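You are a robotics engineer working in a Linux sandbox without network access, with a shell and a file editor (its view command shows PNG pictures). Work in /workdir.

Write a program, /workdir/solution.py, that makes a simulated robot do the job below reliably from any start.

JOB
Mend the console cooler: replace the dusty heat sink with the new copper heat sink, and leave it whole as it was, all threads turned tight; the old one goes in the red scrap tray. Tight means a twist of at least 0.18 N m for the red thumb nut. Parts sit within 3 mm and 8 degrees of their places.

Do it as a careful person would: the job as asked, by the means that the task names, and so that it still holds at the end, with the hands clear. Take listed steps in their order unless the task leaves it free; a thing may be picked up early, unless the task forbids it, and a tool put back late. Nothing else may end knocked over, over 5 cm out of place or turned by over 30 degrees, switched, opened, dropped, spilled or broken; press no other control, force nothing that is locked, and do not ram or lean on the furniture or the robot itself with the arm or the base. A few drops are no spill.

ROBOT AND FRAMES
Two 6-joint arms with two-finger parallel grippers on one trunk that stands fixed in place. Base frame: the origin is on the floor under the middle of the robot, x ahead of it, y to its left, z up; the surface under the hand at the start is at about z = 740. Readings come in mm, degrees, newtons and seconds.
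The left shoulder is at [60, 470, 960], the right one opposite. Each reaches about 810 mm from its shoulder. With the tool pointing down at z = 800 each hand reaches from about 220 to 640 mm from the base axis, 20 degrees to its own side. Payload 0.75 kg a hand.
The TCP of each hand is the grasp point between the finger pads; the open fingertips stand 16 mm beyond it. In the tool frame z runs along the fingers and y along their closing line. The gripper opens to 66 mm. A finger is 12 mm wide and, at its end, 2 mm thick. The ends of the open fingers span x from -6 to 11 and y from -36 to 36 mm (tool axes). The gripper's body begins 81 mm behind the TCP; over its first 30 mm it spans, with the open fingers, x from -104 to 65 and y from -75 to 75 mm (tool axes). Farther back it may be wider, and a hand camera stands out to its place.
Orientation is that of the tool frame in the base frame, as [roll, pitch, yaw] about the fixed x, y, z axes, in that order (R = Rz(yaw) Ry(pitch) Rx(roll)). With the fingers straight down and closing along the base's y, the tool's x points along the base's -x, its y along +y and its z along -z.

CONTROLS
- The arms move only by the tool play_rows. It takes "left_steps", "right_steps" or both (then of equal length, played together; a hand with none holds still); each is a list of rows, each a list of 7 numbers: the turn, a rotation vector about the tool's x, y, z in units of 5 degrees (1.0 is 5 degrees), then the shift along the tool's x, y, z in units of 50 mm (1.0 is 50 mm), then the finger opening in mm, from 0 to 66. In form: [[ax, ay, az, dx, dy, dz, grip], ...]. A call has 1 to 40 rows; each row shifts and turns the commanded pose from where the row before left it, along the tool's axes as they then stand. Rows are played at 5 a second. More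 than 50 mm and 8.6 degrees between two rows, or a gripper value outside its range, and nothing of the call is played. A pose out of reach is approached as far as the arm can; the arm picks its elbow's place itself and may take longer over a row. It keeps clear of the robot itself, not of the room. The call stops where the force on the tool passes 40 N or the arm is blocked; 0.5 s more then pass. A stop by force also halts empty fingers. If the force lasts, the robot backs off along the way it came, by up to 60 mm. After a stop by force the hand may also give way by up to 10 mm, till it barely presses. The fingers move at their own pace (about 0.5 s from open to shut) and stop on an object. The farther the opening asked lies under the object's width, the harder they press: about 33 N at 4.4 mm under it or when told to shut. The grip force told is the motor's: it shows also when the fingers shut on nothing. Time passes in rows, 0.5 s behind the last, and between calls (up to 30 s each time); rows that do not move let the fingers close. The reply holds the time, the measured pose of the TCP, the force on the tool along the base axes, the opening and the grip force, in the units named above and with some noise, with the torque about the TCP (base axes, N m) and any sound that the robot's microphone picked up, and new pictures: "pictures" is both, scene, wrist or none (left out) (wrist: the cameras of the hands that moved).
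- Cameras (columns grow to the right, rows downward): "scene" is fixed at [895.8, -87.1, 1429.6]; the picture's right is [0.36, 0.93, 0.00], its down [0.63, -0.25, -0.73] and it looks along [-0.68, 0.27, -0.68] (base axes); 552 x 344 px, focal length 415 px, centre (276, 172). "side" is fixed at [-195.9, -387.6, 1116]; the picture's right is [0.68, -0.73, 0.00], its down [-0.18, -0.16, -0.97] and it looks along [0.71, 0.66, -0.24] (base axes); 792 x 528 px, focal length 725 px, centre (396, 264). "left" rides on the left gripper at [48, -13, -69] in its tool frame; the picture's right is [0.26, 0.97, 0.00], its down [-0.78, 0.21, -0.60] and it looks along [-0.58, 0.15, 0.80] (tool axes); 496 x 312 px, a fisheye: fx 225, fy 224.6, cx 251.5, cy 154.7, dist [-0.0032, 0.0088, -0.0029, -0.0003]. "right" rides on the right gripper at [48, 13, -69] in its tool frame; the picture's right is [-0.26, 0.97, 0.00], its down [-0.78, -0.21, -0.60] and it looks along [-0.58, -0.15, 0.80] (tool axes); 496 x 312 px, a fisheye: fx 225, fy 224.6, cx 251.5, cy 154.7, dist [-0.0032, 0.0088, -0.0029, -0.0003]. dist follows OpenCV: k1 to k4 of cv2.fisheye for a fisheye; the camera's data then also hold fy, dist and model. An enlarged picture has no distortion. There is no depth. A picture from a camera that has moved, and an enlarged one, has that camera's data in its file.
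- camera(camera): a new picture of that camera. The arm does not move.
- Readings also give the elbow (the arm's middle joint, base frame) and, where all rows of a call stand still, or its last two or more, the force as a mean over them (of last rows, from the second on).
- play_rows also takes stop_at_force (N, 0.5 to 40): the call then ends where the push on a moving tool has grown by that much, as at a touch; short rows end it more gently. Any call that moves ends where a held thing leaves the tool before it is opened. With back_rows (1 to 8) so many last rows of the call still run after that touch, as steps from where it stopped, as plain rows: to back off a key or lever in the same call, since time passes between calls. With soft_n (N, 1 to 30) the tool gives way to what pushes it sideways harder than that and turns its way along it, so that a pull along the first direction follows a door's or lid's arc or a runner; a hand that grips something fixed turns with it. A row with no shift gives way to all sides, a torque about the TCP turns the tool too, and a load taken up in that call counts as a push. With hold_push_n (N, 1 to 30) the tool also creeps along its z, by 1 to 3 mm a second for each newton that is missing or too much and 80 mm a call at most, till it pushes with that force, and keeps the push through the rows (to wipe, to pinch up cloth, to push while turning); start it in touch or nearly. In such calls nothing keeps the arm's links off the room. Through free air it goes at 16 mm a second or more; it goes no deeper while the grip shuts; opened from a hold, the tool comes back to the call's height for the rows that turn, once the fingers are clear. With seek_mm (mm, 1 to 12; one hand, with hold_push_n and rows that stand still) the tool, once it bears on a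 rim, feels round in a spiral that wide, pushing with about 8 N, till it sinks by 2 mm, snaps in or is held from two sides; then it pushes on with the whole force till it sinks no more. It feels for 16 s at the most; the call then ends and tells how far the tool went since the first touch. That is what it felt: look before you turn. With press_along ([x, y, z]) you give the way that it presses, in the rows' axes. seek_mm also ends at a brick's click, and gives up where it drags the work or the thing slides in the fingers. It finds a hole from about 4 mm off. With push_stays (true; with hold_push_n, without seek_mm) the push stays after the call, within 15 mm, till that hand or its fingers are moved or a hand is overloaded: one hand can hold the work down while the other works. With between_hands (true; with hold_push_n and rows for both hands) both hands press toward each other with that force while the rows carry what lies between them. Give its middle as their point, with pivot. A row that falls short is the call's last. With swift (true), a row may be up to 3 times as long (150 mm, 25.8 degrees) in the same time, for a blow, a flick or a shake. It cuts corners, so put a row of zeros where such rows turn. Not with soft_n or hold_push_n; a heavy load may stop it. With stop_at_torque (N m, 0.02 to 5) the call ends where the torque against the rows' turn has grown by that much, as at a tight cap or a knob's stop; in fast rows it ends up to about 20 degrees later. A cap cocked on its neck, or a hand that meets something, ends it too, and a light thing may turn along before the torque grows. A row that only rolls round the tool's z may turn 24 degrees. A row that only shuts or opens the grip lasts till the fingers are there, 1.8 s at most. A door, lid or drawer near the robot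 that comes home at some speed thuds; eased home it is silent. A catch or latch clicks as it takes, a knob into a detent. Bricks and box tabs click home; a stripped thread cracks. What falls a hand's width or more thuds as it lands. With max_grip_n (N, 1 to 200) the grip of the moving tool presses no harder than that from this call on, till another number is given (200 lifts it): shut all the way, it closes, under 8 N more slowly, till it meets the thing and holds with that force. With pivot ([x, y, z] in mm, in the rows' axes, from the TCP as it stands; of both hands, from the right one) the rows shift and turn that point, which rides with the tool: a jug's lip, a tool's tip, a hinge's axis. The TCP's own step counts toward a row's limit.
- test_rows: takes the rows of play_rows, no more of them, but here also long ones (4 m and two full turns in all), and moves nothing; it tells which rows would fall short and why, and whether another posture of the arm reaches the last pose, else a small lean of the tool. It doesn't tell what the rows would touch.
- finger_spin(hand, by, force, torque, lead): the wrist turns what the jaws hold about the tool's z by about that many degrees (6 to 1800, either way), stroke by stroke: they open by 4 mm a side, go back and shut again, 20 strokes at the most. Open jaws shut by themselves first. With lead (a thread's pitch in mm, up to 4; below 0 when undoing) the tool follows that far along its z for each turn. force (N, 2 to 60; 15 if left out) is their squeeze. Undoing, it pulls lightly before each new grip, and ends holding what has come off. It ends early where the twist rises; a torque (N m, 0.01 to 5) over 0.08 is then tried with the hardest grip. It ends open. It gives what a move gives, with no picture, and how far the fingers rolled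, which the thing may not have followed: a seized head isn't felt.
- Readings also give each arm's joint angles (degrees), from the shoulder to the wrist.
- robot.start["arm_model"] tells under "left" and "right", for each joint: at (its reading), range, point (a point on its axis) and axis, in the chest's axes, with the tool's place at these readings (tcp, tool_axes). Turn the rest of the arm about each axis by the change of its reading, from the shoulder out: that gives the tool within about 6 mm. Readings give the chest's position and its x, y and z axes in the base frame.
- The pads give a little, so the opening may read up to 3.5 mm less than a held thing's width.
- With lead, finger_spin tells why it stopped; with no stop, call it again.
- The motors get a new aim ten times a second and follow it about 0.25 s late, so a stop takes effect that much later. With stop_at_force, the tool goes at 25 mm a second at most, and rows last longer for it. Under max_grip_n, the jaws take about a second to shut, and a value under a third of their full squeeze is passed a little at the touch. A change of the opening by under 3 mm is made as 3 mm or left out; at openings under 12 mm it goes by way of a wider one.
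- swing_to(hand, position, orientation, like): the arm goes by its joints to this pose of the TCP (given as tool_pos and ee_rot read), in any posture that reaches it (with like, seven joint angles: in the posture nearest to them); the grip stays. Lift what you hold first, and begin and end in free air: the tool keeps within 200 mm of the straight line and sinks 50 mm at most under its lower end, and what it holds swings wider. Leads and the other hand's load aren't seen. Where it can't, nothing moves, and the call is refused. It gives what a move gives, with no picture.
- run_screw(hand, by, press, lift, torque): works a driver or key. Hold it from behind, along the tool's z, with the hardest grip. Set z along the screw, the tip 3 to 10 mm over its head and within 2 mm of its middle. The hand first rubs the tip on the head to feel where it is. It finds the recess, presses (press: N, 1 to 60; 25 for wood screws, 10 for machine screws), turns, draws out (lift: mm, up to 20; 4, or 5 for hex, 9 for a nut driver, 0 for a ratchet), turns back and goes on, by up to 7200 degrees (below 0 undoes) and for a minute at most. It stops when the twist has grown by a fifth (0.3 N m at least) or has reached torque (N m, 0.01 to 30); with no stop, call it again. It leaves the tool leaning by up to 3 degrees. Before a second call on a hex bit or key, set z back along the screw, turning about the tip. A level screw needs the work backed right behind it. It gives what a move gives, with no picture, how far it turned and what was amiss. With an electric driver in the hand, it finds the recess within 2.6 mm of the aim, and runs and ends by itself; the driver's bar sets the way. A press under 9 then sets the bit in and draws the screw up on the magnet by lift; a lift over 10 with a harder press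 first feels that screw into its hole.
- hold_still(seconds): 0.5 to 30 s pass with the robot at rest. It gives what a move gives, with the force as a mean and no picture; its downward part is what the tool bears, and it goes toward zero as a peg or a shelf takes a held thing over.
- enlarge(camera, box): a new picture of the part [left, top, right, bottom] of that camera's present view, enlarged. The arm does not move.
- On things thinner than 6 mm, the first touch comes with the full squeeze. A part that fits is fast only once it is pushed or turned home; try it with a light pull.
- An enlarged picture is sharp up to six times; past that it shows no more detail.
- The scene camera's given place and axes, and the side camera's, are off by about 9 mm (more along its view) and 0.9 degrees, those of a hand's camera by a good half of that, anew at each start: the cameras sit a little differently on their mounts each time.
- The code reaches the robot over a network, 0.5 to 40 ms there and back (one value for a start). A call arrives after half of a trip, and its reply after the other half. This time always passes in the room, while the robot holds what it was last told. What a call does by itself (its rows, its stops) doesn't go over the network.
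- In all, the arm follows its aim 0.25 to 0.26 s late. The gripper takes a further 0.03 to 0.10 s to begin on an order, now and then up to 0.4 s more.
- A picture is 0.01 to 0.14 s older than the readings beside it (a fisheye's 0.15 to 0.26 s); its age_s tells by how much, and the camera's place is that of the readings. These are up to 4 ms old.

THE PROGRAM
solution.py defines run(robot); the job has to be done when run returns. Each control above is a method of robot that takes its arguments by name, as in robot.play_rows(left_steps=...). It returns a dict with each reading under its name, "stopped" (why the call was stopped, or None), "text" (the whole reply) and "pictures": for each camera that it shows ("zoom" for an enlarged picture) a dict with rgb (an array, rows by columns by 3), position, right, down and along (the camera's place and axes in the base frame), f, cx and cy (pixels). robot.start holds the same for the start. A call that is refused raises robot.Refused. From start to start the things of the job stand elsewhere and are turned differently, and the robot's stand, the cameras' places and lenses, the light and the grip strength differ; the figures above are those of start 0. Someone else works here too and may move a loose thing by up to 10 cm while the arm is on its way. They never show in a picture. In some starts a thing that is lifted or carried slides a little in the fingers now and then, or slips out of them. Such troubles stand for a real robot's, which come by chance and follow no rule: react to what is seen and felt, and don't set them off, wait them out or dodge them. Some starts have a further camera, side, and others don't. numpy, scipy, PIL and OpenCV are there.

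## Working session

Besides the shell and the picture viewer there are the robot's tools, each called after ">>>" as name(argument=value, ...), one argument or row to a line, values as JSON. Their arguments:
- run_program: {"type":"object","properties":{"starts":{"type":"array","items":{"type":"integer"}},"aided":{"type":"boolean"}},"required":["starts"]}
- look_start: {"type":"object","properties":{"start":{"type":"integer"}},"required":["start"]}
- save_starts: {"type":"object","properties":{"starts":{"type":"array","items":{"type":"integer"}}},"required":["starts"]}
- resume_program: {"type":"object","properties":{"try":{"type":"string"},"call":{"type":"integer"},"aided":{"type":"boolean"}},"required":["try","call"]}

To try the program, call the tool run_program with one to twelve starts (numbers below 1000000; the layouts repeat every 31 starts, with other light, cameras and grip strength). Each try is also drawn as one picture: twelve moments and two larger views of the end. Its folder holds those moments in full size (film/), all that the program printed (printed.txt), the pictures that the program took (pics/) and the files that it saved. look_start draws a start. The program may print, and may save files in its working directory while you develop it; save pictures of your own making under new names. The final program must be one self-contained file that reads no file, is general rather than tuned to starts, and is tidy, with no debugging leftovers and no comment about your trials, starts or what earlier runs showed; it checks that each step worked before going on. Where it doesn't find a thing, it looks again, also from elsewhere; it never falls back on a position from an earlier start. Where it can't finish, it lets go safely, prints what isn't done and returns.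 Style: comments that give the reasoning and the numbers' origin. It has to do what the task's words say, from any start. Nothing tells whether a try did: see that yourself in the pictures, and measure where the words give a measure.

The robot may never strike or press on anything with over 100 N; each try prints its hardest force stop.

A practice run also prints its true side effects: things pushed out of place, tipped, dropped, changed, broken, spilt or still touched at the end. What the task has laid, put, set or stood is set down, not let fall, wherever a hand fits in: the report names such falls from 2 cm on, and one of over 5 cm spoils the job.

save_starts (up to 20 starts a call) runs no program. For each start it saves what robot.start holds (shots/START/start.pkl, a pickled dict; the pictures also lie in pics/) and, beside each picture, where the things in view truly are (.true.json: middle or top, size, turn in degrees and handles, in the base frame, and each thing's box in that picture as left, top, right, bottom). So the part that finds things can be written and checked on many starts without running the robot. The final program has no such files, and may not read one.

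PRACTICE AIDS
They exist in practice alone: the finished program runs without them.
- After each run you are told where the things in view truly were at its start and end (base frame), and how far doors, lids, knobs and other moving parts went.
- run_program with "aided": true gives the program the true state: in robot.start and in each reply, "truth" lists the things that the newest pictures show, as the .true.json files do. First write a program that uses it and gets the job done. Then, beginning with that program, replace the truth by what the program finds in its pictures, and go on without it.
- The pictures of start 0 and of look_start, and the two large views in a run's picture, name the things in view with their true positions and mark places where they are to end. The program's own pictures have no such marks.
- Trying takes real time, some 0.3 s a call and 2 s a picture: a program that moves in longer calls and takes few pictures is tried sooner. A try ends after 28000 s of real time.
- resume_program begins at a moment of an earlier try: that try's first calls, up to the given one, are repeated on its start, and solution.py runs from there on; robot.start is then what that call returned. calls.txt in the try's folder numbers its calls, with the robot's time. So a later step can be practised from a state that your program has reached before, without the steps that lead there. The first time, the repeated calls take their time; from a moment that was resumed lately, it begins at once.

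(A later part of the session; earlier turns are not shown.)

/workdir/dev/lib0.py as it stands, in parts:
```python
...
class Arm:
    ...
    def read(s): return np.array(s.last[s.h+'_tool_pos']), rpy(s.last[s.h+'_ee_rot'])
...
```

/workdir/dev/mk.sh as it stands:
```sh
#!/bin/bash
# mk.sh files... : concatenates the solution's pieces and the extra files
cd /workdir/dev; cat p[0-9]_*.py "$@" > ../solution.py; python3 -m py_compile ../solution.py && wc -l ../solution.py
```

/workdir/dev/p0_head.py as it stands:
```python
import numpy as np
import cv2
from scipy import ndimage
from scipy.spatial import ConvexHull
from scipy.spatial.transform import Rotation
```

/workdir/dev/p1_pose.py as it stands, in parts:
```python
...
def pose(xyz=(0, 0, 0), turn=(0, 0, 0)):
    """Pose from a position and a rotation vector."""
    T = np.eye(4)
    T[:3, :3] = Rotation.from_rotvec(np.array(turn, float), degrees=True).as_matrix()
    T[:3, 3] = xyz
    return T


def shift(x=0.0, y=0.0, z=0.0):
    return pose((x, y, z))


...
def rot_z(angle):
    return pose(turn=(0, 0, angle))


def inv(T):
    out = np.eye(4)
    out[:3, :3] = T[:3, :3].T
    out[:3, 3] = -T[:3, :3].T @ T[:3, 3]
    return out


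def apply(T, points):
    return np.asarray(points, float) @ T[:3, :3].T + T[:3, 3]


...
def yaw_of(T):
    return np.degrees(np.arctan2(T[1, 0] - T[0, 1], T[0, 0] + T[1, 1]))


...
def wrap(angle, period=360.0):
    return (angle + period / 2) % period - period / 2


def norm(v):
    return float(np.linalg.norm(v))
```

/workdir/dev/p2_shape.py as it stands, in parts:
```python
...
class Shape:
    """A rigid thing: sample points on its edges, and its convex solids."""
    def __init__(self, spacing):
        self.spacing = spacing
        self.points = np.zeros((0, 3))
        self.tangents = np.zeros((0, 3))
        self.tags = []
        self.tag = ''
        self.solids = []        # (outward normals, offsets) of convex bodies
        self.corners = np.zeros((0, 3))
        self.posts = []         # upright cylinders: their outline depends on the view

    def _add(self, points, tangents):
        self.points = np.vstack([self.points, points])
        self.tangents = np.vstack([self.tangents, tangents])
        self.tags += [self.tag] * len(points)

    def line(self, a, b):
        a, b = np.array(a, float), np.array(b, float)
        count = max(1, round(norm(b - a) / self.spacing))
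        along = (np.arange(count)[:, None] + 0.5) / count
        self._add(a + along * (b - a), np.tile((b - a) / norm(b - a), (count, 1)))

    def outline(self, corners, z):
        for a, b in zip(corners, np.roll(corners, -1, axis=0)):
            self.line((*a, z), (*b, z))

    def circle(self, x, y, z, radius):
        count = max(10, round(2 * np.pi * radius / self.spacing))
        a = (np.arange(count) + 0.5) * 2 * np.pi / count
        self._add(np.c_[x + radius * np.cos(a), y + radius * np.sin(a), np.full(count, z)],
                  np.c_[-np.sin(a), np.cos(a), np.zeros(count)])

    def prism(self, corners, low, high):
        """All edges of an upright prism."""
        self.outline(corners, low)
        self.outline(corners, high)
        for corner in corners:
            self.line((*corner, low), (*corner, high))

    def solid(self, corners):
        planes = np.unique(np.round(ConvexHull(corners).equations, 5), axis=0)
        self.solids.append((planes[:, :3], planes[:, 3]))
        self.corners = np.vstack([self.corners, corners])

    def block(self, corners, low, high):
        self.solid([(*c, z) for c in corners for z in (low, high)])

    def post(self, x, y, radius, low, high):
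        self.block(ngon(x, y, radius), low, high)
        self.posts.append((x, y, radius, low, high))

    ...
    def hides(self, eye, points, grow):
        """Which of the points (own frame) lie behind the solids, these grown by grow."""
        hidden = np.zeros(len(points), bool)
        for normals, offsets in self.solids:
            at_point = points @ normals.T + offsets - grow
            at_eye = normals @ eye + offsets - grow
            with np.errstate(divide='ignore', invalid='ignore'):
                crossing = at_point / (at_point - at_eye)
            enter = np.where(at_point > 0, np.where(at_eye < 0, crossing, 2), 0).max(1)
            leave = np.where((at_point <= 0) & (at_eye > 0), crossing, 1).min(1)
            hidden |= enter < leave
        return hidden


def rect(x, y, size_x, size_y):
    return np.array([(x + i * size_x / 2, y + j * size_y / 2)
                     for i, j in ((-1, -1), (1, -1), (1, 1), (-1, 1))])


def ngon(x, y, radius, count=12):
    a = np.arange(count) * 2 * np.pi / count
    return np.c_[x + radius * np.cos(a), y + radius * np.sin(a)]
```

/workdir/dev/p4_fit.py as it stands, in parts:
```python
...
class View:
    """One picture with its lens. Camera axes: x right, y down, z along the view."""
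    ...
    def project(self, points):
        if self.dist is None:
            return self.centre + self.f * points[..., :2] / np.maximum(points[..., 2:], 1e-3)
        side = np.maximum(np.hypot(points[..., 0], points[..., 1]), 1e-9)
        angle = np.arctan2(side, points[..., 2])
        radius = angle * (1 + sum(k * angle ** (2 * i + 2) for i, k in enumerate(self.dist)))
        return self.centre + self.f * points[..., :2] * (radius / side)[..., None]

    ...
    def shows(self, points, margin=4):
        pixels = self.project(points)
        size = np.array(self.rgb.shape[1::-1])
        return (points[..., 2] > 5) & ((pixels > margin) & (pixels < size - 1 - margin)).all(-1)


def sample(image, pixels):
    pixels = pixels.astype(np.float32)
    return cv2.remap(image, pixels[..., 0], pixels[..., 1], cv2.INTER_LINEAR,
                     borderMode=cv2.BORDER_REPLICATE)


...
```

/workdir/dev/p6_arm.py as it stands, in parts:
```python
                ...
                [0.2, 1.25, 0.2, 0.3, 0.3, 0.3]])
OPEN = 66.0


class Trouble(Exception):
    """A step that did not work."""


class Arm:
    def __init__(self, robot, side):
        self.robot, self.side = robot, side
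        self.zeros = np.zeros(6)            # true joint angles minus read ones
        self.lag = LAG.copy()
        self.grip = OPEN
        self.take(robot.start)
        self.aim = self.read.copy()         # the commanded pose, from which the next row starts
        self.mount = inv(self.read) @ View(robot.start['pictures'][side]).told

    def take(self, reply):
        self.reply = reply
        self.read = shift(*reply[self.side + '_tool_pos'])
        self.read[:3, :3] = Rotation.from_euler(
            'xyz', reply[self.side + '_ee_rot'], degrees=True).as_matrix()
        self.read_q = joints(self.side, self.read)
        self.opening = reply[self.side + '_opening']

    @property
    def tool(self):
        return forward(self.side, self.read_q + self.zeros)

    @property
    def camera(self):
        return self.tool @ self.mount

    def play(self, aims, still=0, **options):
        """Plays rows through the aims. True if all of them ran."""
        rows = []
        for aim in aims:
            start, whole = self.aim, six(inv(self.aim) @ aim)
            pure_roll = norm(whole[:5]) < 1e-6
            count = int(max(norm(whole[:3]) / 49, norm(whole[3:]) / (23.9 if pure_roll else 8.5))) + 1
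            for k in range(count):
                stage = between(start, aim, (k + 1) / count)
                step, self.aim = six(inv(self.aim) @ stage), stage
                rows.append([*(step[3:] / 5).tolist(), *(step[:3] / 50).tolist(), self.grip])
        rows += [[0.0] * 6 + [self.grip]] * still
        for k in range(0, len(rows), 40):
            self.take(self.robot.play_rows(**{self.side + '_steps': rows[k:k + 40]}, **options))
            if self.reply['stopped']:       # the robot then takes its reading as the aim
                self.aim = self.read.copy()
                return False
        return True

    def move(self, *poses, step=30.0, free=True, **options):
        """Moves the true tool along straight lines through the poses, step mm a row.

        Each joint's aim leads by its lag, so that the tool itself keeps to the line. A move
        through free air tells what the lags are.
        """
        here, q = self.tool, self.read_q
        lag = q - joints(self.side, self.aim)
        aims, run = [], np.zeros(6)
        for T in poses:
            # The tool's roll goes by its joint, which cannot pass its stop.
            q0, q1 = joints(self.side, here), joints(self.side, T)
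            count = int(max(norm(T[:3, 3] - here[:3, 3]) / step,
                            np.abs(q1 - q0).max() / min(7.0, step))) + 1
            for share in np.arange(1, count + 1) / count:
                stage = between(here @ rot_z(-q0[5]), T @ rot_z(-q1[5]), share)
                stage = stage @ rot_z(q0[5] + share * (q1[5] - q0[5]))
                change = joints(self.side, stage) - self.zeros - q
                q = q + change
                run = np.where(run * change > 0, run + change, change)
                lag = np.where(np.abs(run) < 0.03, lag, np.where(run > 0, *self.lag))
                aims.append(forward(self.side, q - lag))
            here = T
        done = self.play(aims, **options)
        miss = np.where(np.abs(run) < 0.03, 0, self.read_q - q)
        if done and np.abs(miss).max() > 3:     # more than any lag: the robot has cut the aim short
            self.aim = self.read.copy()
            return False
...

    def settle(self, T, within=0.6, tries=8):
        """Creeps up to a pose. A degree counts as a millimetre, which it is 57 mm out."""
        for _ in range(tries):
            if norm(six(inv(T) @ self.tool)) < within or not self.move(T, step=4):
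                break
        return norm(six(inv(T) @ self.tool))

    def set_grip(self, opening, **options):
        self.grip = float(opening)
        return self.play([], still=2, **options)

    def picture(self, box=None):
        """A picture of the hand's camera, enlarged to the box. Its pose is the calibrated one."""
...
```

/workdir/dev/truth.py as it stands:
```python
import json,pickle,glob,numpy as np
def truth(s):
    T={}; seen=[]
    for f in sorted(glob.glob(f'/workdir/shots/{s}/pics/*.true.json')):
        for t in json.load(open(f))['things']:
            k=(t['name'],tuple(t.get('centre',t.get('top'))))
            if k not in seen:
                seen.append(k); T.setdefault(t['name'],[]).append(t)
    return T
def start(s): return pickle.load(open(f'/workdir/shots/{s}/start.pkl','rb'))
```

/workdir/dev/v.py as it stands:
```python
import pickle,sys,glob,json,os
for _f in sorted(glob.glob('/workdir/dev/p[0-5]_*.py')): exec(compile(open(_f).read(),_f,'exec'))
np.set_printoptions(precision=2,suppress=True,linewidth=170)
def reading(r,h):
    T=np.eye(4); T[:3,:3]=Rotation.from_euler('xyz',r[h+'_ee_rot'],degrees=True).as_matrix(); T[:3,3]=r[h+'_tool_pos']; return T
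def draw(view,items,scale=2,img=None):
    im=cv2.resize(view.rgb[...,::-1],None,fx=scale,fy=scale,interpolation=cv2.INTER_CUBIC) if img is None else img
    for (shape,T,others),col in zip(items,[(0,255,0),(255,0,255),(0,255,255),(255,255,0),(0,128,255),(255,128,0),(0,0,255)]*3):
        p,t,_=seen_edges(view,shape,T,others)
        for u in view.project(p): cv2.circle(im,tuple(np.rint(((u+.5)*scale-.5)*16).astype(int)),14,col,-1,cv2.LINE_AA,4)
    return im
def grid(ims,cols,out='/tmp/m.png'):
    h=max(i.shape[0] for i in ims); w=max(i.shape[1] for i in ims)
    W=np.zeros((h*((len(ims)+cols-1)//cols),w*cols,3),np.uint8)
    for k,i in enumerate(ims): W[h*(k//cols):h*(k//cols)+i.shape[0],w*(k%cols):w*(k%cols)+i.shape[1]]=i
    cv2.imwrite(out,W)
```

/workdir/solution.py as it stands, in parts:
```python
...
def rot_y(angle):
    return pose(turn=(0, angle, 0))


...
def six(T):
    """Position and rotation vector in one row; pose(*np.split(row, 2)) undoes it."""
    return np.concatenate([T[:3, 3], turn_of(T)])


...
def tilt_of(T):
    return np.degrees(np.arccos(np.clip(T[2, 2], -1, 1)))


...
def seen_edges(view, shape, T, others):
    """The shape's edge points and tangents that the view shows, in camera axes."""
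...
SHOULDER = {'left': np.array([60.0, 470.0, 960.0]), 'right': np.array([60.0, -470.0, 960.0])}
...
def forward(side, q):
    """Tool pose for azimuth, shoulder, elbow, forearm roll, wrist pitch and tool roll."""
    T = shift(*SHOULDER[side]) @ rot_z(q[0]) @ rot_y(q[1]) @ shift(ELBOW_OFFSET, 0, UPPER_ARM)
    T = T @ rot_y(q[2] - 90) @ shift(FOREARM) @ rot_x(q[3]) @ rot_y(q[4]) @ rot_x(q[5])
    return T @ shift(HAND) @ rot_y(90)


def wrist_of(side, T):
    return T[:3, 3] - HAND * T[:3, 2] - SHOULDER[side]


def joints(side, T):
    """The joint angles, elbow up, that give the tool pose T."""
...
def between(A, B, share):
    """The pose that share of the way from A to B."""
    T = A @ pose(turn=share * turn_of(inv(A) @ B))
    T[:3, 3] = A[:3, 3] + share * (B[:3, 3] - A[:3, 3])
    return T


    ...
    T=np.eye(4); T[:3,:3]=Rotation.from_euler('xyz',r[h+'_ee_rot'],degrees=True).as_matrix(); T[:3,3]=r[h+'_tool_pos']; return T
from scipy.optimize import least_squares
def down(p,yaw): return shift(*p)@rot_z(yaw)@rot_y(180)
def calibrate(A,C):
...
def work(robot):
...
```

```bash
cd /workdir/dev; cp p3_models.py old_p3b.py; cat > p3_models.py <<'E'

# ---------------------------------------------------------------------------
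# The things of the job
#
# Sizes were measured in the hand cameras' pictures. Each thing's origin lies under its
# middle, at the level of its foot. The console's lies under the cooler, with x along the
# line of the two studs and y towards the four ports.
# ---------------------------------------------------------------------------

TABLE = 740.0               # height of the table's top; the job board lies on it
BOARD = TABLE + 12.0
STUD_X, STUD_TOP = 48.0, 98.0
FIN_PITCH = 4.79


def console_shape():
    s = Shape(3.0)
    s.outline(rect(0, -5, 200, 150), 15)            # circuit board
    s.block(rect(0, -5, 216, 166), 0, 14.8)
    s.outline(rect(0, -5, 216, 166.2), 21.4)        # the shell's rim
    s.outline(rect(0, -5, 207.6, 157.8), 21.4)
    s.walls(rect(0, -5, 216, 166), rect(0, -5, 208, 158), 21.2)
    for x in (-30, -10, 10, 30):                    # memory chips
        s.outline(rect(x, -57, 14.3, 10.3), 15.8)
    for x in (-74.85, -47.9, 47.9, 74.85):          # ports
        s.outline(rect(x, 61, 17.6, 16.2), 24.5)
        s.block(rect(x, 61, 17.6, 16.2), 15, 24.5)
    for x, ys in ((-85.9, (25, -30, -45)), (85.9, (30, 15, -45))):      # capacitors
        for y in ys:
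            s.circle(x, y, 24.5, 3.65)
            s.block(ngon(x, y, 3.65), 15, 24.5)
    s.outline(square(61.1), 24.1)                   # the socket's frame and the processor in it
    s.walls(square(61.1), square(56), 24)
    s.outline(square(39.4), 16.7)
    s.outline(square(29.6), 18.1)
    for x in (-STUD_X, STUD_X):
        s.post(x, 0, 2.95, 20, STUD_TOP - 1.5)
        s.circle(x, 0, STUD_TOP, 2.0)
    return s


def sink_shape():
    s = Shape(1.5)
    s.block(square(54), 0, 32)
    s.outline(square(54), 0)
    for corner in square(54):
        s.line((*corner, 0), (*corner, 32))
    for k in range(12):
        s.outline(rect((k - 5.5) * FIN_PITCH, 0, 1.36, 54), 32)
    return s


def collar_shape():
    s = Shape(1.5)
    s.box(square(54), 0, 12)
    s.circle(0, 0, 12, 22.2)
    for side in (1, -1):
        s.box(rect(side * 42.25, 0, 30.5, 19.7), 2.1, 12)
        s.circle(side * STUD_X, 0, 12, 3.7)
        s.post(side * 20.1, side * 20.1, 1.95, 12, 17.5)        # pins that hold the fan
    return s


def fan_shape():
    s = Shape(1.5)
    s.prism(square(50), 0, 15)
    s.block(square(50), 0, 14.2)
    for x, y in square(40.2):
        s.circle(x, y, 15, 2.5)
    s.circle(0, 0, 15, 23.8)
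    s.circle(0, 0, 14.5, 8.55)                      # the sticker on the hub
    return s


def bar_shape():
    s = Shape(1.5)
    s.box(rect(0, 0, 117, 15.5), 0, 9)
    for x in (-STUD_X, STUD_X):
        s.circle(x, 0, 9, 3.8)
    return s


def nut_shape():
    s = Shape(0.7)
    ridges = [apply(rot_z(20 * k + angle), (radius, 0, 0))[:2] for k in range(18)
              for angle, radius in ((-2, 13.9), (2, 13.9), (8, 13.1), (12, 13.1))]
    s.outline(ridges, 15)
    s.outline(ridges, 5.5)
    s.block(ngon(0, 0, 13.1), 5.5, 15)
    s.circle(0, 0, 15, 3.5)
    return s


def tray_shape():
    s = Shape(3.0)
    for k in range(4):                              # the corners are round, so they are left out
        for half, z in ((49.7, 26.5), (49.0, 0)):
            s.line(*apply(rot_z(90 * k), [(half, -40, z), (half, 40, z)]))
    s.block(square(97), 0, 4)
    s.walls(square(97), square(94), 26.3)
    return s


def board_shape():
    s = Shape(8.0)
    s.outline(rect(0, 0, 620, 240), 12)
    s.block(rect(0, 0, 620, 240), 0, 11.8)
    return s


def fingers_shape(opening):
    """The two fingers in the tool's frame, with the outline that the hand's camera sees."""
    s = Shape(1.0)
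    for side in (1, -1):
        def at(x, outward, z):
            return x, side * (opening / 2 + outward), z

        s.line(at(-2.1, 0, 16), at(-19.8, 4.9, -34))
        s.line(at(-2.1, 0, 16), at(7.8, 0, 16))
        s.line(at(7.8, 2.0, 16), at(13.8, 15.0, -14))
        s.solid([at(-2.1, 0, 16), at(7.8, 0, 16), at(7.8, 2.0, 16), at(-2.1, 2.0, 16),
                 at(-19.8, 4.9, -34), at(17.8, 4.9, -34), at(17.8, 23.7, -34), at(-10, 23.7, -34)])
    return s


def hand_shape(opening, lens):
    """All of the hand that could touch something: fingers, body (as given) and camera."""
    s = fingers_shape(opening)
    s.block(rect(-19.5, 0, 169, 150), -200, -81)
    s.block(rect(lens[0], lens[1], 44, 44), -81, lens[2] + 6)
    return s


def stand_shape():
    """The robot's own stand: a slab that may overhang the table, and the arms' feet on it."""
    s = Shape(10.0)
    s.box(rect(0, 0, 384, 1200), 770, 833)
    for y in (-470, 470):
        s.box(ngon(60, y, 80), 833, 905)
    return s


class Thing:
    """Something on the table, and what is known of its place.

    size:   of its bounding box; the fingers close along its y.
    colour: of its top, as log(red / green), log(blue / green) and log(brightness).
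    period: the turn about z after which it looks the same.
    seat:   its place in the console.
    marks:  the points of it that have to meet their mates: holes, or corners.
    entry:  how far over the seat these first meet.
    """

    def __init__(self, name, shape, size, colour, period, seat=None, marks=(), entry=0.0):
        self.name, self.shape, self.size, self.colour = name, shape, np.array(size, float), colour
        self.period, self.seat, self.entry = period, seat, entry
        self.marks = np.array([(*mark, 0.0) for mark in marks])
        self.T = None           # its pose, once it is found
        self.seated = False     # it sits in the console and moves with it
        self.spot = None        # the place kept free to lay it down

    def corners(self):
        return np.array([(*c, z) for c in rect(0, 0, *self.size[:2]) for z in (0, self.size[2])])


def make_things():
    red, holes = (1.1, -0.15, 3.9), [(-STUD_X, 0), (STUD_X, 0)]
    sinks = [Thing(name, sink_shape(), (54, 54, 32), colour, 180, shift(z=19), square(54), 5)
             for name, colour in (('dusty heat sink', (0.2, -0.18, 3.7)),
                                  ('copper heat sink', (0.48, -0.33, 4.2)))]
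    nuts = [Thing(name, nut_shape(), (27, 27, 15), red, 20, shift(x, 0, 87), [(0, 0)], 11)
            for name, x in (('first thumb nut', -STUD_X), ('second thumb nut', STUD_X))]
    return [
        Thing('job board', board_shape(), (620, 240, 12), (0.09, -0.03, 4.9), 180),
        Thing('console', console_shape(), (216, 176, 21.4), (-0.45, 0.28, 4.2), 360),
        Thing('scrap tray', tray_shape(), (100, 100, 26.5), red, 90),
        *sinks,
        Thing('air collar', collar_shape(), (115, 54, 12), (-0.38, 0.42, 4.4), 180,
              shift(z=51), holes, 45),
        Thing('fan', fan_shape(), (50, 50, 15), (0.04, -0.07, 3.2), 90,
              shift(z=63), [(20, 20), (-20, -20)], 8),
        Thing('clamp bar', bar_shape(), (117, 16, 9), (0.04, -0.04, 4.8), 180,
              shift(z=78), holes, 20),
        *nuts]
E
python3 - <<'E'
s=open('/workdir/dev/p2_shape.py').read()
s=s.replace('''        self.tags = []
        self.tag = ''
''','').replace('''        self.tags += [self.tag] * len(points)
''','')
s=s.replace('''    def post(self''','''    def box(self, corners, low, high):
        self.prism(corners, low, high)
        self.block(corners, low, high)

    def walls(self, outer, inner, high):
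        for k in range(len(outer)):
            self.block([outer[k - 1], outer[k], inner[k], inner[k - 1]], 0, high)

    def post(self''')
s=s.replace('''        return hidden

''','''        return hidden

    def distance(self, points):
        """About how far the nearest of the points (own frame) lies outside the solids."""
        return min((points @ normals.T + offsets).max(1).min() for normals, offsets in self.solids)

''')
s=s.replace('''def ngon(''','''def square(size):
    return rect(0, 0, size, size)


def ngon(''')
open('/workdir/dev/p2_shape.py','w').write(s)
E
cat > p4b_find.py <<'E'

# ---------------------------------------------------------------------------
# Looking for a thing anywhere: the picture is laid flat and matched with the thing's top
# ---------------------------------------------------------------------------

class TopView:
    """A picture laid out on the plane z = 0 of a frame: rows along y, columns along x."""

    def __init__(self, view, frame, xs, ys, others=()):
        self.frame, self.xs, self.ys, self.mm = frame, xs, ys, xs[1] - xs[0]
        x, y = np.meshgrid(xs, ys)
        points = apply(inv(view.pose) @ frame, np.stack([x, y, 0 * x], -1))
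        pixels = view.project(points)
        # The picture is smoothed to the grid's fineness, so that fine patterns don't alias.
        fine = view.f * self.mm / max(abs((inv(frame) @ view.pose)[2, 3]), 50)
        self.rgb = sample(cv2.GaussianBlur(view.smooth, (0, 0), max(0.3 * fine, 0.3)), pixels)
        self.seen = view.shows(points)
        for shape, place, grow in others:
            self.seen[self.seen] = ~shape.hides(inv(place)[:3, 3],
                                                apply(inv(place), points[self.seen]), grow)
        dy, dx = [ndimage.gaussian_filter(self.rgb, (1, 1, 0), order=order) /
                  (self.rgb.mean(2, keepdims=True) + 40) for order in ((1, 0, 0), (0, 1, 0))]
        # An edge's direction is kept as a doubled angle, since its sense does not matter.
        field = ((dx + 1j * dy) ** 2).sum(2)
        self.edges = field / (np.abs(field) + 0.04 ** 2) * self.seen
        logs = np.log(cv2.GaussianBlur(self.rgb, (0, 0), 1.5) + 10)
        self.colour = np.stack([logs[..., 0] - logs[..., 1], logs[..., 2] - logs[..., 1],
                                logs.mean(2)], -1)

    def likeness(self, colour, spread=(0.17, 0.17, 0.8)):
        """From 0 to 1. Light and colour cast move a colour by about the spread."""
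        return np.exp(-0.5 * (((self.colour - colour) / spread) ** 2).sum(2)) * self.seen

    def matches(self, thing, count=3):
        """The likeliest poses of the thing, if its top lies in this plane, best first."""
        top = np.abs(thing.shape.points[:, 2] - thing.size[2]) < 3.5
        points, tangents = thing.shape.points[top], thing.shape.tangents[top]
        inside = np.mgrid[-0.45:0.45:12j, -0.45:0.45:12j, 1:1:1j].reshape(3, -1).T * thing.size
        half = int(norm(thing.size[:2]) / 2 / self.mm) + 3
        edges = ndimage.gaussian_filter(self.edges, 0.8).astype(np.complex64)
        maps = (edges.real.copy(), edges.imag.copy(), self.likeness(thing.colour).astype(np.float32))

        def gathered(image, where, weights):
            kernel = np.zeros((2 * half + 1,) * 2, np.float32)
            cells = np.rint(where[:, :2] / self.mm).astype(int) + half
            np.add.at(kernel, (cells[:, 1], cells[:, 0]), weights / len(where))
            return cv2.filter2D(image, -1, kernel, borderType=cv2.BORDER_CONSTANT)

        # Each step turns the thing's far end by about two cells.
        yaws = np.arange(0, min(thing.period, 180), min(np.degrees(2.0 / half), 6))
        best, best_yaw = np.zeros(self.seen.shape), np.zeros(self.seen.shape)
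        for yaw in yaws:
            turned, along = apply(rot_z(yaw), points), apply(rot_z(yaw), tangents)
            across = -(along[:, 0] + 1j * along[:, 1]) ** 2
            agree = gathered(maps[0], turned, across.real) + gathered(maps[1], turned, across.imag)
            score = (agree + 0.1) * (gathered(maps[2], apply(rot_z(yaw), inside), 1.0) + 0.1)
            best_yaw[score > best] = yaw
            best = np.maximum(best, score)
        poses = []
        for _ in range(count):
            row, column = np.unravel_index(best.argmax(), best.shape)
            poses.append((best[row, column], self.frame @ pose(
                (self.xs[column], self.ys[row], -thing.size[2]), (0, 0, best_yaw[row, column]))))
            cv2.circle(best, (int(column), int(row)), int(0.7 * min(thing.size[:2]) / self.mm) + 3, 0, -1)
        return poses
E
sed -i "s/p\[0-5\]_\*.py/p[0-5]*_*.py/" v.py; sed -i 's/cat p\[0-9\]_\*.py/cat $(LC_ALL=C ls p[0-9]*_*.py)/' mk.sh; LC_ALL=C ls p[0-9]*_*.py
cat > g21.py <<'E'
from v import *
from truth import *
import time
TH={t.name:t for t in make_things()}
for s in range(31):
    T=truth(s); st=start(s); v=View(st['pictures']['scene']); v.pose=v.told; out=[]; t0=time.time()
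    for n,tn in (('console','clamp bar'),('scrap tray','red scrap tray'),('copper heat sink',)*2,('job board','beige job board')):
        th=TH[n]; mm=3 if th.size[0]>200 else 2; z=(TABLE if n=='job board' else BOARD)+th.size[2]
        tv=TopView(v,shift(z=z),np.arange(100,780,mm),np.arange(-650,650,mm))
        m=tv.matches(th); t=T[tn][0]
        e=[norm(P[:2,3]-t['centre'][:2]) for _,P in m]; k=int(np.argmin(e))
        out.append('%d %3d %3d %.2f/%.2f'%(k,e[k],wrap(yaw_of(m[k][1])-t['yaw'],min(180,th.period)),m[k][0],m[1 if k==0 else 0][0]))
    print('%2d'%s,' | '.join(out),'%.1f'%(time.time()-t0))
E
python3 g21.py
```

```text
p0_head.py
p1_pose.py
p2_shape.py
p3_models.py
p4_fit.py
p4b_find.py
p5_kin.py
p6_arm.py
 0 0   2   1 0.21/0.09 | 0   6  -1 0.77/0.11 | 1 258  17 0.28/0.29 | 0   5   0 0.64/0.31 5.6
 1 0  25   0 0.27/0.12 | 0  29   3 0.57/0.17 | 0  20 -69 0.18/0.16 | 1  27   0 0.34/0.36 6.0
 2 0   1   0 0.21/0.13 | 0  17   0 0.74/0.09 | 2 164 -12 0.32/0.33 | 0  20   0 0.66/0.34 5.9
 3 0  29   1 0.29/0.07 | 0  14   0 0.43/0.07 | 1  40  36 0.27/0.41 | 0  21   0 0.40/0.33 5.8
 4 0  26   1 0.25/0.09 | 0  20   0 0.76/0.12 | 0  14 -73 0.20/0.13 | 0  17   0 0.30/0.25 6.0
 5 0  11   0 0.27/0.08 | 0   7  -1 0.61/0.09 | 2 680 -82 0.21/0.22 | 0   4   0 0.33/0.28 5.9
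 6 0  23   0 0.13/0.09 | 0  20   1 0.62/0.08 | 0  18  63 0.23/0.19 | 0  17   0 0.49/0.34 5.9
 7 0  26  -1 0.27/0.08 | 0  14   0 0.72/0.10 | 0  23   0 0.20/0.16 | 0   7   0 0.33/0.29 5.9
 8 0   4   0 0.26/0.16 | 0  12   0 0.57/0.14 | 0   9  20 0.19/0.17 | 0  26   0 0.39/0.31 5.9
 9 0  17   0 0.22/0.12 | 0   9   1 0.73/0.10 | 0 282  66 0.28/0.26 | 0   9   0 0.61/0.31 5.9
10 0  22   0 0.29/0.09 | 0  30  -1 0.69/0.10 | 0   3 -78 0.24/0.20 | 0  41   0 0.43/0.32 5.7
11 0  18  -2 0.21/0.10 | 0  28   0 0.73/0.09 | 0  21 -88 0.40/0.21 | 0  21   0 0.62/0.43 5.6
12 0  23   1 0.27/0.18 | 0  28   5 0.74/0.09 | 0  30  61 0.16/0.11 | 0  27   1 0.39/0.21 5.8
13 0  16   0 0.28/0.11 | 0  29   0 0.81/0.07 | 0  18 -13 0.40/0.14 | 0  29   0 0.48/0.24 5.7
14 1  12   0 0.16/0.16 | 0  12  -2 0.26/0.07 | 0   7 -12 0.28/0.13 | 0  16   0 0.51/0.25 5.9
15 0   9   1 0.27/0.10 | 0   4   0 0.46/0.08 | 0  31  19 0.29/0.14 | 0  10   1 0.54/0.32 6.0
16 0  10   0 0.20/0.19 | 0   4   0 0.89/0.10 | 0 268  -2 0.25/0.25 | 0   4   0 0.68/0.36 6.1
17 0  20   0 0.24/0.17 | 0  21   0 0.63/0.11 | 0  15  89 0.27/0.14 | 1  14   0 0.29/0.31 5.9
18 0   4   1 0.25/0.07 | 0  20   1 0.76/0.12 | 0 238 -86 0.24/0.23 | 0  10   1 0.57/0.32 5.8
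19 0  11  -1 0.23/0.20 | 0  27   0 0.64/0.18 | 0  22  79 0.22/0.09 | 0  25   1 0.37/0.20 5.8
20 0  11   0 0.26/0.10 | 0  16   0 0.78/0.10 | 1  28   3 0.11/0.15 | 0  17   0 0.66/0.31 5.7
21 0  33   0 0.22/0.09 | 0  21  -1 0.68/0.13 | 2  36 -68 0.14/0.24 | 0  23   0 0.50/0.28 5.7
22 0  22   0 0.21/0.10 | 0  23  -1 0.74/0.08 | 0 262 -62 0.34/0.33 | 0  29   0 0.64/0.35 5.8
23 0  15  -1 0.19/0.14 | 0   8   0 0.89/0.09 | 1 394  76 0.34/0.36 | 0   9   0 0.56/0.30 5.7
24 0  11  -2 0.22/0.08 | 0  17  -1 0.59/0.16 | 1  15  35 0.17/0.32 | 0  18   0 0.39/0.30 5.8
25 0  38   0 0.12/0.07 | 0  37   0 0.12/0.08 | 0  43 -82 0.29/0.20 | 0  73   1 0.43/0.30 5.8
26 0  24   0 0.22/0.20 | 0  12   0 0.82/0.10 | 1 300  14 0.26/0.27 | 0  20  -1 0.60/0.32 6.0
27 0  14   0 0.25/0.10 | 0  16  -1 0.77/0.08 | 1  11  86 0.13/0.22 | 0   9   0 0.66/0.32 5.8
28 0  14  -1 0.25/0.10 | 0  12   2 0.70/0.09 | 2  20  33 0.23/0.24 | 0  12   0 0.52/0.31 5.8
29 0  13   1 0.22/0.09 | 0  25  -4 0.72/0.08 | 0  28  77 0.31/0.11 | 0  23   0 0.51/0.27 5.5
30 0  12   1 0.29/0.08 | 0   3   0 0.70/0.14 | 0  25 -87 0.21/0.14 | 0  25   0 0.41/0.35 5.4
```

```bash
cd /workdir/dev; python3 - <<'E'
s=open('p6_arm.py').read()
s=s.replace('''OPEN = 66.0
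''','''OPEN = 66.0
# The joints' ranges. Wrist pitch is kept over 20 degrees: near 0 the two rolls line up and race.
LOWEST = np.array([-170, -100, 5, -150, 20, -170])
HIGHEST = np.array([170, 69.5, 170, 150, 123, 170])
REACH = 595.0               # of the wrist from the shoulder; the robot stops at 597
''')
s=s.replace('''        self.grip = OPEN
''','''        self.grip = OPEN
        self.calibrated = False
''')
s=s.replace('''    def play(self''','''    @property
    def push(self):
        """The upward force on the tool. Friction alone gives about 3 N while it sinks."""
        return self.reply[self.side + '_force'][2]

    def reaches(self, T, spare=0.0):
        """Whether the pose can be taken, with spare mm of reach and degrees of roll left."""
        if norm(wrist_of(self.side, T)) > REACH + 5:
            return False
        q = joints(self.side, T) - self.zeros
        return (norm(wrist_of(self.side, forward(self.side, q))) < REACH - spare
                and (q > LOWEST).all() and (q < HIGHEST).all() and abs(q[5]) < HIGHEST[5] - spare)

    def rolled(self, T, roll):
        """The pose turned about its z, so that the last joint reads roll."""
        return T @ rot_z(roll + self.zeros[5] - joints(self.side, T)[5])

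    def within_reach(self, T):
        """The pose, drawn level towards the shoulder if it lies too far out."""
        x, y, z = wrist_of(self.side, T)
        excess = max(0.0, 1 - np.sqrt(REACH ** 2 - z * z) / np.hypot(x, y))
        return shift(-excess * x, -excess * y) @ T

    def play(self''')
s=s.replace('''        for T in poses:
''','''        for T in map(self.within_reach, poses):
''')
s=s.replace('''                stage = between(here @ rot_z(-q0[5]), T @ rot_z(-q1[5]), share)
                stage = stage @ rot_z(q0[5] + share * (q1[5] - q0[5]))
                change = joints(self.side, stage) - self.zeros - q
''','''                stage = between(here @ rot_z(-q0[5]), T @ rot_z(-q1[5]), share)
                wanted = joints(self.side, self.within_reach(stage))
                wanted[5] = q0[5] + share * (q1[5] - q0[5])
                change = wanted - self.zeros - q
''')
a=s.index('    def settle('); b=s.index('    def set_grip')
s=s[:a]+'''    def relax(self):
        """Puts each joint's aim in the middle of its friction, so that it no longer presses."""
        self.play([forward(self.side, self.read_q - self.lag.mean(0))])

'''+s[b:]
open('p6_arm.py','w').write(s)
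E
cat > p7_eyes.py <<'E'


# ---------------------------------------------------------------------------
# The workplace: where everything is, and how that is found out
# ---------------------------------------------------------------------------

HIGH = 1040.0               # the TCP's height for looking round: over the leaflet's top
FOUND = 0.5                 # share of a thing's edges that a fit has to find


def upright(point, yaw=0.0):
    """Tool pose with the fingers straight down."""
    return shift(*point) @ rot_z(yaw) @ rot_y(180)


def raised(T, by):
    return shift(z=by) @ T


def leaned(T, point, towards, angle):
    """T turned about the point, so that what is above the point leans towards a place."""
    axis = np.cross((0, 0, 1), np.asarray(towards) - point)
    return shift(*point) @ pose(turn=angle * axis / norm(axis)) @ shift(*-np.asarray(point)) @ T


class Workplace:
    def __init__(self, robot):
        self.robot = robot
        self.arms = [Arm(robot, 'left'), Arm(robot, 'right')]
        self.arm = None         # the one at work; the other waits at its own side
        self.things = make_things()
        (self.board, self.console, self.tray, self.dusty, self.copper,
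         self.collar, self.fan, self.bar, *self.nuts) = self.things
        for part in (self.dusty, self.collar, self.fan, self.bar, *self.nuts):
            part.seated = True
        self.held = None        # the thing in the fingers
        self.in_hand = None     # and its pose in the tool's frame
        self.stand = stand_shape()
        # Bare ground, in cells of 2 mm in the board's frame: from the board's near edge (the
        # table ends there) to the leaflet's foot, and 140 mm beyond either end.
        self.xs, self.ys = np.arange(-450.0, 451, 2), np.arange(-120.0, 261, 2)
        self.bare = np.zeros((len(self.ys), len(self.xs)), bool)

    # --- getting about ---

    def go(self, *poses, **options):
        """Moves the working arm through free air."""
        if not self.arm.move(*poses, **options):
            raise Trouble(f'the {self.arm.side} arm was stopped: {self.arm.reply["stopped"]}')

    def go_home(self, arm):
        self.arm = arm
        home = upright((300, np.sign(SHOULDER[arm.side][1]) * 380, HIGH))
        self.go(raised(arm.tool, max(HIGH - 60 - arm.tool[2, 3], 0)), arm.rolled(home, 0), step=45)

    def use(self, arm):
        """Makes this the working arm, and calibrates it as soon as the console is known."""
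        if arm is not self.arm:
            self.go_home(self.arm)
            self.arm = arm
        if not arm.calibrated and self.console.T is not None:
            self.calibrate()

    def travel(self, T, level):
        """Up to the level, across, and down to the pose."""
        here = self.arm.tool
        self.go(raised(here, max(level - here[2, 3], 0)), raised(T, max(level - T[2, 3], 0)), T)

    def view_pose(self, arm, point, height, yaw=None, roll=0.0, lean=0):
        """A pose, leaning no more than it must, that shows the point clear of the fingers.

        The view is free between the tool's own direction and 29 degrees from it. The point is
        put at 14 degrees; the camera sits 48 mm beside the TCP and 69 mm behind it.
        """
        for angle in range(lean, 46, 3):
            far = (height - point[2]) / np.cos(np.radians(angle))
            T = leaned(upright(point + (0, 0, far), yaw or 0.0), point, SHOULDER[arm.side], angle)
            for T in [arm.rolled(T, roll)] if yaw is None else [T, T @ rot_z(180)]:
                T = T @ shift(0.25 * (far + 69) - 48)
                if arm.reaches(T, 5):
                    return T
        return None

    # --- seeing things ---

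    def place(self, thing, T):
        """Notes a thing's pose. What sits in the console goes with it."""
        if thing is self.console:
            for part in self.things:
                if part.seated:
                    part.T = T @ (part.seat if part.T is None else inv(thing.T) @ part.T)
        thing.T = T

    def screens(self, view, thing):
        """What may hide the thing in a picture of the working hand, for fit_shape."""
        if self.held:
            self.held.T = self.arm.tool @ self.in_hand
        others = [(other.shape, inv(view.pose) @ other.T, 1.5 if other is self.held else 0.0)
                  for other in self.things[1:] if other is not thing and other.T is not None]
        # What a thing stands on would hide its lowest edges whenever it is guessed too low.
        if thing is not None and thing.seated:
            others = [o for o in others if (view.pose @ o[1])[2, 3] > thing.T[2, 3] + 2]
        return others + [(fingers_shape(self.arm.opening), inv(self.arm.mount), 1.5)]

    def close_up(self, points, margin):
        """A picture enlarged on the points, with margin mm round them."""
        lens = View(self.robot.start['pictures'][self.arm.side])
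        points = apply(inv(self.arm.camera), points)
        pixels, size = lens.project(points), np.array(lens.rgb.shape[1::-1])
        side = np.ptp(pixels, axis=0).max() + 2 * lens.f * margin / np.linalg.norm(points, axis=1).mean()
        side = np.clip(side, size[0] / 6, size[1])
        corner = np.clip((pixels.min(0) + pixels.max(0) - side) / 2, 0, size - side)
        return self.arm.picture([int(c) for c in (*corner, *(corner + side))])

    def fit(self, view, thing, guesses, sigma):
        """The best fit of the thing from any of the guesses, in the base frame."""
        others = self.screens(view, thing)

        def attempt(guess, sigma):
            T = inv(view.pose) @ guess
            return fit_shape(view, thing.shape, T, T @ shift(z=thing.size[2]), sigma, others)

        best = max((attempt(guess, sigma) for guess in guesses), key=lambda fit: fit.share)
        if thing in (self.dusty, self.copper):      # the fit may have locked on one fin off
            best = max([attempt(view.pose @ best.T @ shift(k * FIN_PITCH), np.minimum(sigma, 1.5))
                        for k in (-1, 0, 1)], key=lambda fit: fit.share)
        elif max(sigma[:3]) > 4:
            best = attempt(view.pose @ best.T, np.minimum(sigma, 2.5))
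        best.T = view.pose @ best.T
        return best

    def see_console(self, view, spread=3.0):
        """Takes the console's pose from the picture: it is loose, and slides easily."""
        for sigma in (spread, 10.0):
            fit = self.fit(view, self.console, [self.console.T],
                           (sigma, sigma, 1.5, 0.4, 0.4, sigma / 2))
            if fit.share > FOUND:
                return self.place(self.console, fit.T)
        raise Lost(self.console)

    def see(self, thing, spread):
        """Takes a close look at a thing that should lie within spread mm of where it is noted."""
        view = self.close_up(apply(thing.T, thing.corners()), 2 * spread + 5)
        turn = np.degrees(2 * spread / norm(thing.size[:2]))
        fit = self.fit(view, thing, [thing.T], (spread, spread, spread / 2, 1.5, 1.5, min(turn, 8)))
        if fit.share < FOUND:
            raise Lost(thing)
        self.place(thing, fit.T)

    def look_at_console(self):
        view = self.close_up(apply(self.console.T, self.console.corners()), 0)
        self.see_console(view)
        return view

    # --- finding things ---

    def level_at(self, point):
        """The height of the ground there."""
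        if self.board.T is None:
            return BOARD
        on_board = np.abs(apply(inv(self.board.T), point)[:2]) < self.board.size[:2] / 2
        return BOARD if on_board.all() else TABLE

    def candidates(self, view, thing, middle, radius, screens=()):
        cell = 3.0 if thing.size[0] > 200 else 2.0 if radius > 250 else 1.5
        span = np.arange(-radius, radius, cell)
        level = TABLE if thing is self.board else BOARD
        top = TopView(view, shift(*middle[:2], level + thing.size[2]), span, span, screens)
        return top.matches(thing)

    def spot(self, view, thing, middle, radius=240):
        """Whether the thing shows in the working hand's wide picture. If so, it is noted."""
        for score, guess in self.candidates(view, thing, middle, radius, self.screens(view, None)[-1:]):
            twin = [nut for nut in self.nuts if thing in self.nuts and nut is not thing]
            if score < 0.1 or any(norm(nut.T[:2, 3] - guess[:2, 3]) < 20 for nut in twin):
                continue
            if thing is not self.board:
                guess[2, 3] = self.level_at(guess[:3, 3])
            close = view if thing is self.board else self.close_up(apply(guess, thing.corners()), 25)
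            guesses, sigma = [guess], (6, 6, 3, 1, 1, 4)
            if thing is self.console:       # the arm is not calibrated yet, and either way may fit
                guesses, sigma = [guess, guess @ rot_z(180)], (10, 10, 10, 3, 3, 4)
            elif thing in (self.dusty, self.copper):
                guesses, sigma = [guess @ rot_z(30 * k) for k in range(6)], (6, 6, 3, 6, 6, 10)
            fit = self.fit(close, thing, guesses, sigma)
            if fit.share > FOUND:
                if thing.T is not None:     # of its like-looking poses, the one nearest the last
                    turned = yaw_of(inv(fit.T) @ thing.T)
                    fit.T = fit.T @ rot_z(turned - wrap(turned, thing.period))
                self.place(thing, fit.T)
                return True
        return False

    def places_to_look(self, thing):
        """Where it was, then where the fixed cameras see its like, then all over."""
        if thing.T is not None:
            yield thing.T[:3, 3]
        self.go_home(self.arm)
        for name in ('scene', 'side'):
            if name in self.robot.start['pictures']:
                view = View(self.robot.camera(camera=name)['pictures'][name])
                view.pose = view.told
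                yield from (T[:3, 3] for _, T in self.candidates(view, thing, (400, 0), 500)[:2])
        yield from ((x, y, BOARD) for x in (330, 500) for y in (0, -250, 250, -450, 450))

    def find(self, thing):
        for point in self.places_to_look(thing):
            point = np.array((*point[:2], BOARD))
            nearest = min(self.arms, key=lambda arm: norm(SHOULDER[arm.side] - point))
            self.use(self.arm if self.arm.calibrated and self.view_pose(self.arm, point, HIGH)
                     is not None else nearest)
            T = self.view_pose(self.arm, point, HIGH)
            if T is not None:
                self.travel(T, HIGH - 60)
                if self.spot(self.arm.picture(), thing, point):
                    return
        raise Trouble(f'the {thing.name} is nowhere to be seen')

    # --- calibration ---

    def calibrate(self):
        """Finds where the camera sits on the hand, and the errors of the joints' zeros.

        The fingers give the first. The second follows from views of the console from all
        round, for it lies level and still. The second arm is fitted to the first one's console.
        """
        arm, console = self.arm, self.console
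        known = any(other.calibrated for other in self.arms)
        start, mount, sights = shift(*console.T[:2, 3], BOARD) @ rot_z(yaw_of(console.T)), None, []

        def misfits(x):
            C, lens = start @ pose(x[12:15], (0, 0, x[15])), mount @ pose(x[6:9], x[9:12])
            # A degree counts as 3 mm, which it is at the distance of the views.
            gaps = [six(inv(forward(arm.side, q + x[:6])) @ C @ inv(lens @ T)) * (1, 1, 1, 3, 3, 3)
                    for q, T in sights]
            trust = (0.7, 0.7, 0.7, 0.5) if known else (50, 50, 0.7, 20)
            return np.concatenate([*gaps, x / np.r_[[5] * 6, [1] * 3, [0.5] * 3, trust]])

        for x, height, roll, lean in ((0, 230, 0, 0), (-30, 215, 100, 0), (40, 175, -60, 9),
                                      (0, 190, -150, 0), (0, 165, 20, 0)):
            T = self.view_pose(arm, apply(console.T, (x, 0, 30)), BOARD + height, None, roll, lean)
            if T is None:
                continue
            self.travel(T, BOARD + 165)
            if mount is None:
                mount = arm.mount = self.see_fingers()
            view = self.close_up(apply(console.T, console.corners()), 10)
            # Errors of the joints turn the whole view about the hand.
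            seen, hand = inv(view.pose) @ console.T, inv(arm.mount)
            for spread in (12 if len(sights) < 2 else 5, 2.5):
                self.place(console, view.pose @ seen)
                fit = fit_shape(view, console.shape, seen, hand, [spread] * 3 + [spread / 4] * 3,
                                self.screens(view, console))
                seen = fit.T
            if fit.share > FOUND:
                sights.append((arm.read_q, seen))
            x = least_squares(misfits, np.zeros(16)).x
            arm.zeros, arm.mount = x[:6], mount @ pose(x[6:9], x[9:12])
            self.place(console, start @ pose(x[12:15], (0, 0, x[15])))
        if len(sights) < 3 or np.abs(misfits(x)).max() > 4:
            raise Lost(console)
        arm.calibrated = True

    def see_fingers(self):
        """The camera's pose on the hand. Its turn is told well, its place only to some mm."""
        arm = self.arm
        view, T = arm.picture((130, 50, 370, 290)), inv(arm.mount)
        for spread in (7, 2):
            fit = fit_shape(view, fingers_shape(min(arm.opening, OPEN)), T, T @ shift(*arm.mount[:3, 3]),
                            [spread] * 3 + [0.4] * 3)
            T = fit.T
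        return inv(T) if fit.share > FOUND else arm.mount

    # --- the first look round ---

    def survey(self):
        for arm in self.arms:
            self.go_home(arm)
        self.find(self.console)
        self.use(self.arm)
        self.travel(self.view_pose(self.arm, self.console.T[:3, 3], HIGH, yaw_of(self.console.T) + 90),
                    HIGH - 60)
        if not self.spot(self.arm.picture(), self.board, self.console.T[:3, 3], 520):
            self.find(self.board)
        if self.board.T[0, 1] < 0:          # its y is to point away from the robot
            self.board.T = self.board.T @ rot_z(180)
        self.board.T = shift(*self.board.T[:2, 3], TABLE) @ rot_z(yaw_of(self.board.T))
        for x, y in ((-300, -10), (220, 0), (260, 170)):
            point = apply(self.board.T, (x, y, 12))
            T = self.view_pose(self.arm, point, HIGH, yaw_of(self.board.T) + 90)
            if T is not None:
                self.travel(T, HIGH - 60)
                view = self.arm.picture()
                self.map_ground(view)
                for thing in (self.tray, self.copper):
                    if thing.T is None:
                        self.spot(view, thing, point)
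        for thing in (self.tray, self.copper):
            if thing.T is None:
                self.find(thing)

    def map_ground(self, view):
        """Adds what the picture shows to be bare board or bare mat: no edges, and their colour."""
        top = TopView(view, self.board.T @ shift(z=6), self.xs, self.ys, self.screens(view, None)[-1:])
        x, y = np.meshgrid(self.xs, self.ys)
        plain = ndimage.binary_erosion(top.seen & (np.abs(top.edges) < 0.35), iterations=1, border_value=1)
        on_board = (np.abs(x) < 310) & (np.abs(y) < 120)
        for zone, colour in ((on_board, self.board.colour), (~on_board, (-0.2, 0.2, 4.5))):
            alike = plain & zone & (top.likeness(colour) > 0.25)
            if alike.any():
                usual = np.median(top.colour[alike], axis=0)
                self.bare |= plain & zone & (top.likeness(usual, (0.08, 0.08, 0.6)) > 0.25)
E
python3 - <<'E'
s=open('/workdir/dev/p6_arm.py').read()
s=s.replace('''    """A step that did not work."""
''','''    """A step that did not work."""


class Lost(Trouble):
    """A thing is not where it should be."""

    def __init__(self, thing):
        super().__init__(f'the {thing.name} is not where it was')
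        self.thing = thing
''')
open('/workdir/dev/p6_arm.py','w').write(s)
s=open('/workdir/dev/p0_head.py').read()
s=s.replace('from scipy.spatial import','from scipy.optimize import least_squares\nfrom scipy.spatial import')
open('/workdir/dev/p0_head.py','w').write(s)
E
cat > x_dbg.py <<'E'

# ---- development only: logging round the real classes ----
import pickle, time, traceback
np.set_printoptions(precision=2, suppress=True, linewidth=170)
LOG=[]; TRUTH={}; PICS=[]; FITS=[]; NOW=[0]
class Spy:
    def __init__(s,robot): s.r=robot; s.start=robot.start; s.Refused=robot.Refused; s.n=0; s.keep(robot.start)
    def keep(s,out):
        NOW[0]=out.get('time',NOW[0])
        if out.get('truth'): TRUTH['now']=out['truth']
    def __getattr__(s,n):
        f=getattr(s.r,n)
        def g(**k):
            out=f(**k); s.keep(out); s.n+=1
            LOG.append(dict(call=n,args=k,out={a:b for a,b in out.items() if a!='pictures'}))
            if out.get('pictures'): PICS.append((len(LOG),list(out['pictures'].values())[0]))
            extra=[l for l in out.get('text','').split('\n') if l and not l.startswith(('left_','right_','chest','time')) and n not in('enlarge','camera')]
            if extra or out.get('stopped'): say('   TEXT',out.get('stopped'),extra)
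            return out
        return g
def say(*a): print('%4d %5.0f'%(len(LOG),NOW[0]),*a)
_fs=fit_shape
def fit_shape(view,shape,guess,frame,sigma,others=()):
    f=_fs(view,shape,guess,frame,sigma,others); f.dbg=(view,shape,f.T.copy(),others); LAST[0]=f; return f
LAST=[None]
def note_fit(name,f,W):
    view,shape,T,others=f.dbg
    px=view.project(seen_edges(view,shape,T,others)[0]) if f.count else np.zeros((0,2))
    k=[i for i,(n,p) in enumerate(PICS) if p['rgb'] is view.raw][-1]
    FITS.append(dict(pic=k,name=name,share=f.share,px=px.astype(np.float32),T=T,pose=getattr(view,'pose',None),mount=W.arm.mount,opening=W.arm.opening)); return k
_vi=View.__init__
def _init(s,p): _vi(s,p); s.raw=p['rgb']
View.__init__=_init
_fit=Workplace.fit
def fit_(W,view,thing,guesses,sigma):
    f=_fit(W,view,thing,guesses,sigma); k=note_fit(thing.name,f,W)
    say('  fit p%d'%k,thing.name,'%.2f'%f.share,f.count,'moved',six(inv(guesses[0])@f.T).round(1)); return f
Workplace.fit=fit_
_cand=Workplace.candidates
def cand_(W,view,thing,*a):
    c=_cand(W,view,thing,*a); say('  cand p%d'%(len(PICS)-1),thing.name,[('%.2f'%s,int(T[0,3]),int(T[1,3])) for s,T in c]); return c
Workplace.candidates=cand_
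_cal=Workplace.calibrate
def cal_(W):
    try: _cal(W)
    finally: say('calibrated',W.arm.side,W.arm.zeros,W.arm.mount[:3,3],'console',W.console.T[:3,3],'%.1f'%yaw_of(W.console.T))
Workplace.calibrate=cal_
def dump(W):
    for n,p in PICS: p['rgb']=cv2.imencode('.jpg',np.asarray(p['rgb']),[1,97,cv2.IMWRITE_JPEG_SAMPLING_FACTOR,cv2.IMWRITE_JPEG_SAMPLING_FACTOR_444])[1]
    pickle.dump(dict(log=LOG,pics=PICS,fits=FITS,bare=W.bare,things={t.name:t.T for t in W.things}),open('log.pkl','wb'))
E
cat > e8.py <<'E'
def run(robot):
    robot=Spy(robot); W=Workplace(robot); t0=time.process_time()
    try:
        W.survey()
        for t in (W.board,W.console,W.tray,W.copper): say(t.name,t.T[:3,3],'%.1f %.1f'%(yaw_of(t.T),tilt_of(t.T)))
    except Exception: traceback.print_exc(file=__import__('sys').stdout)
    finally: dump(W); print('cpu',time.process_time()-t0)
E
cat > mk.sh <<'E'
#!/bin/bash
# mk.sh files... : concatenates the solution's pieces and the extra files
cd /workdir/dev; cat $(LC_ALL=C ls p[0-9]*_*.py) "$@" > ../solution.py; python3 -m py_compile ../solution.py && wc -l ../solution.py
E
./mk.sh x_dbg.py e8.py
```

```text
1177 ../solution.py
```

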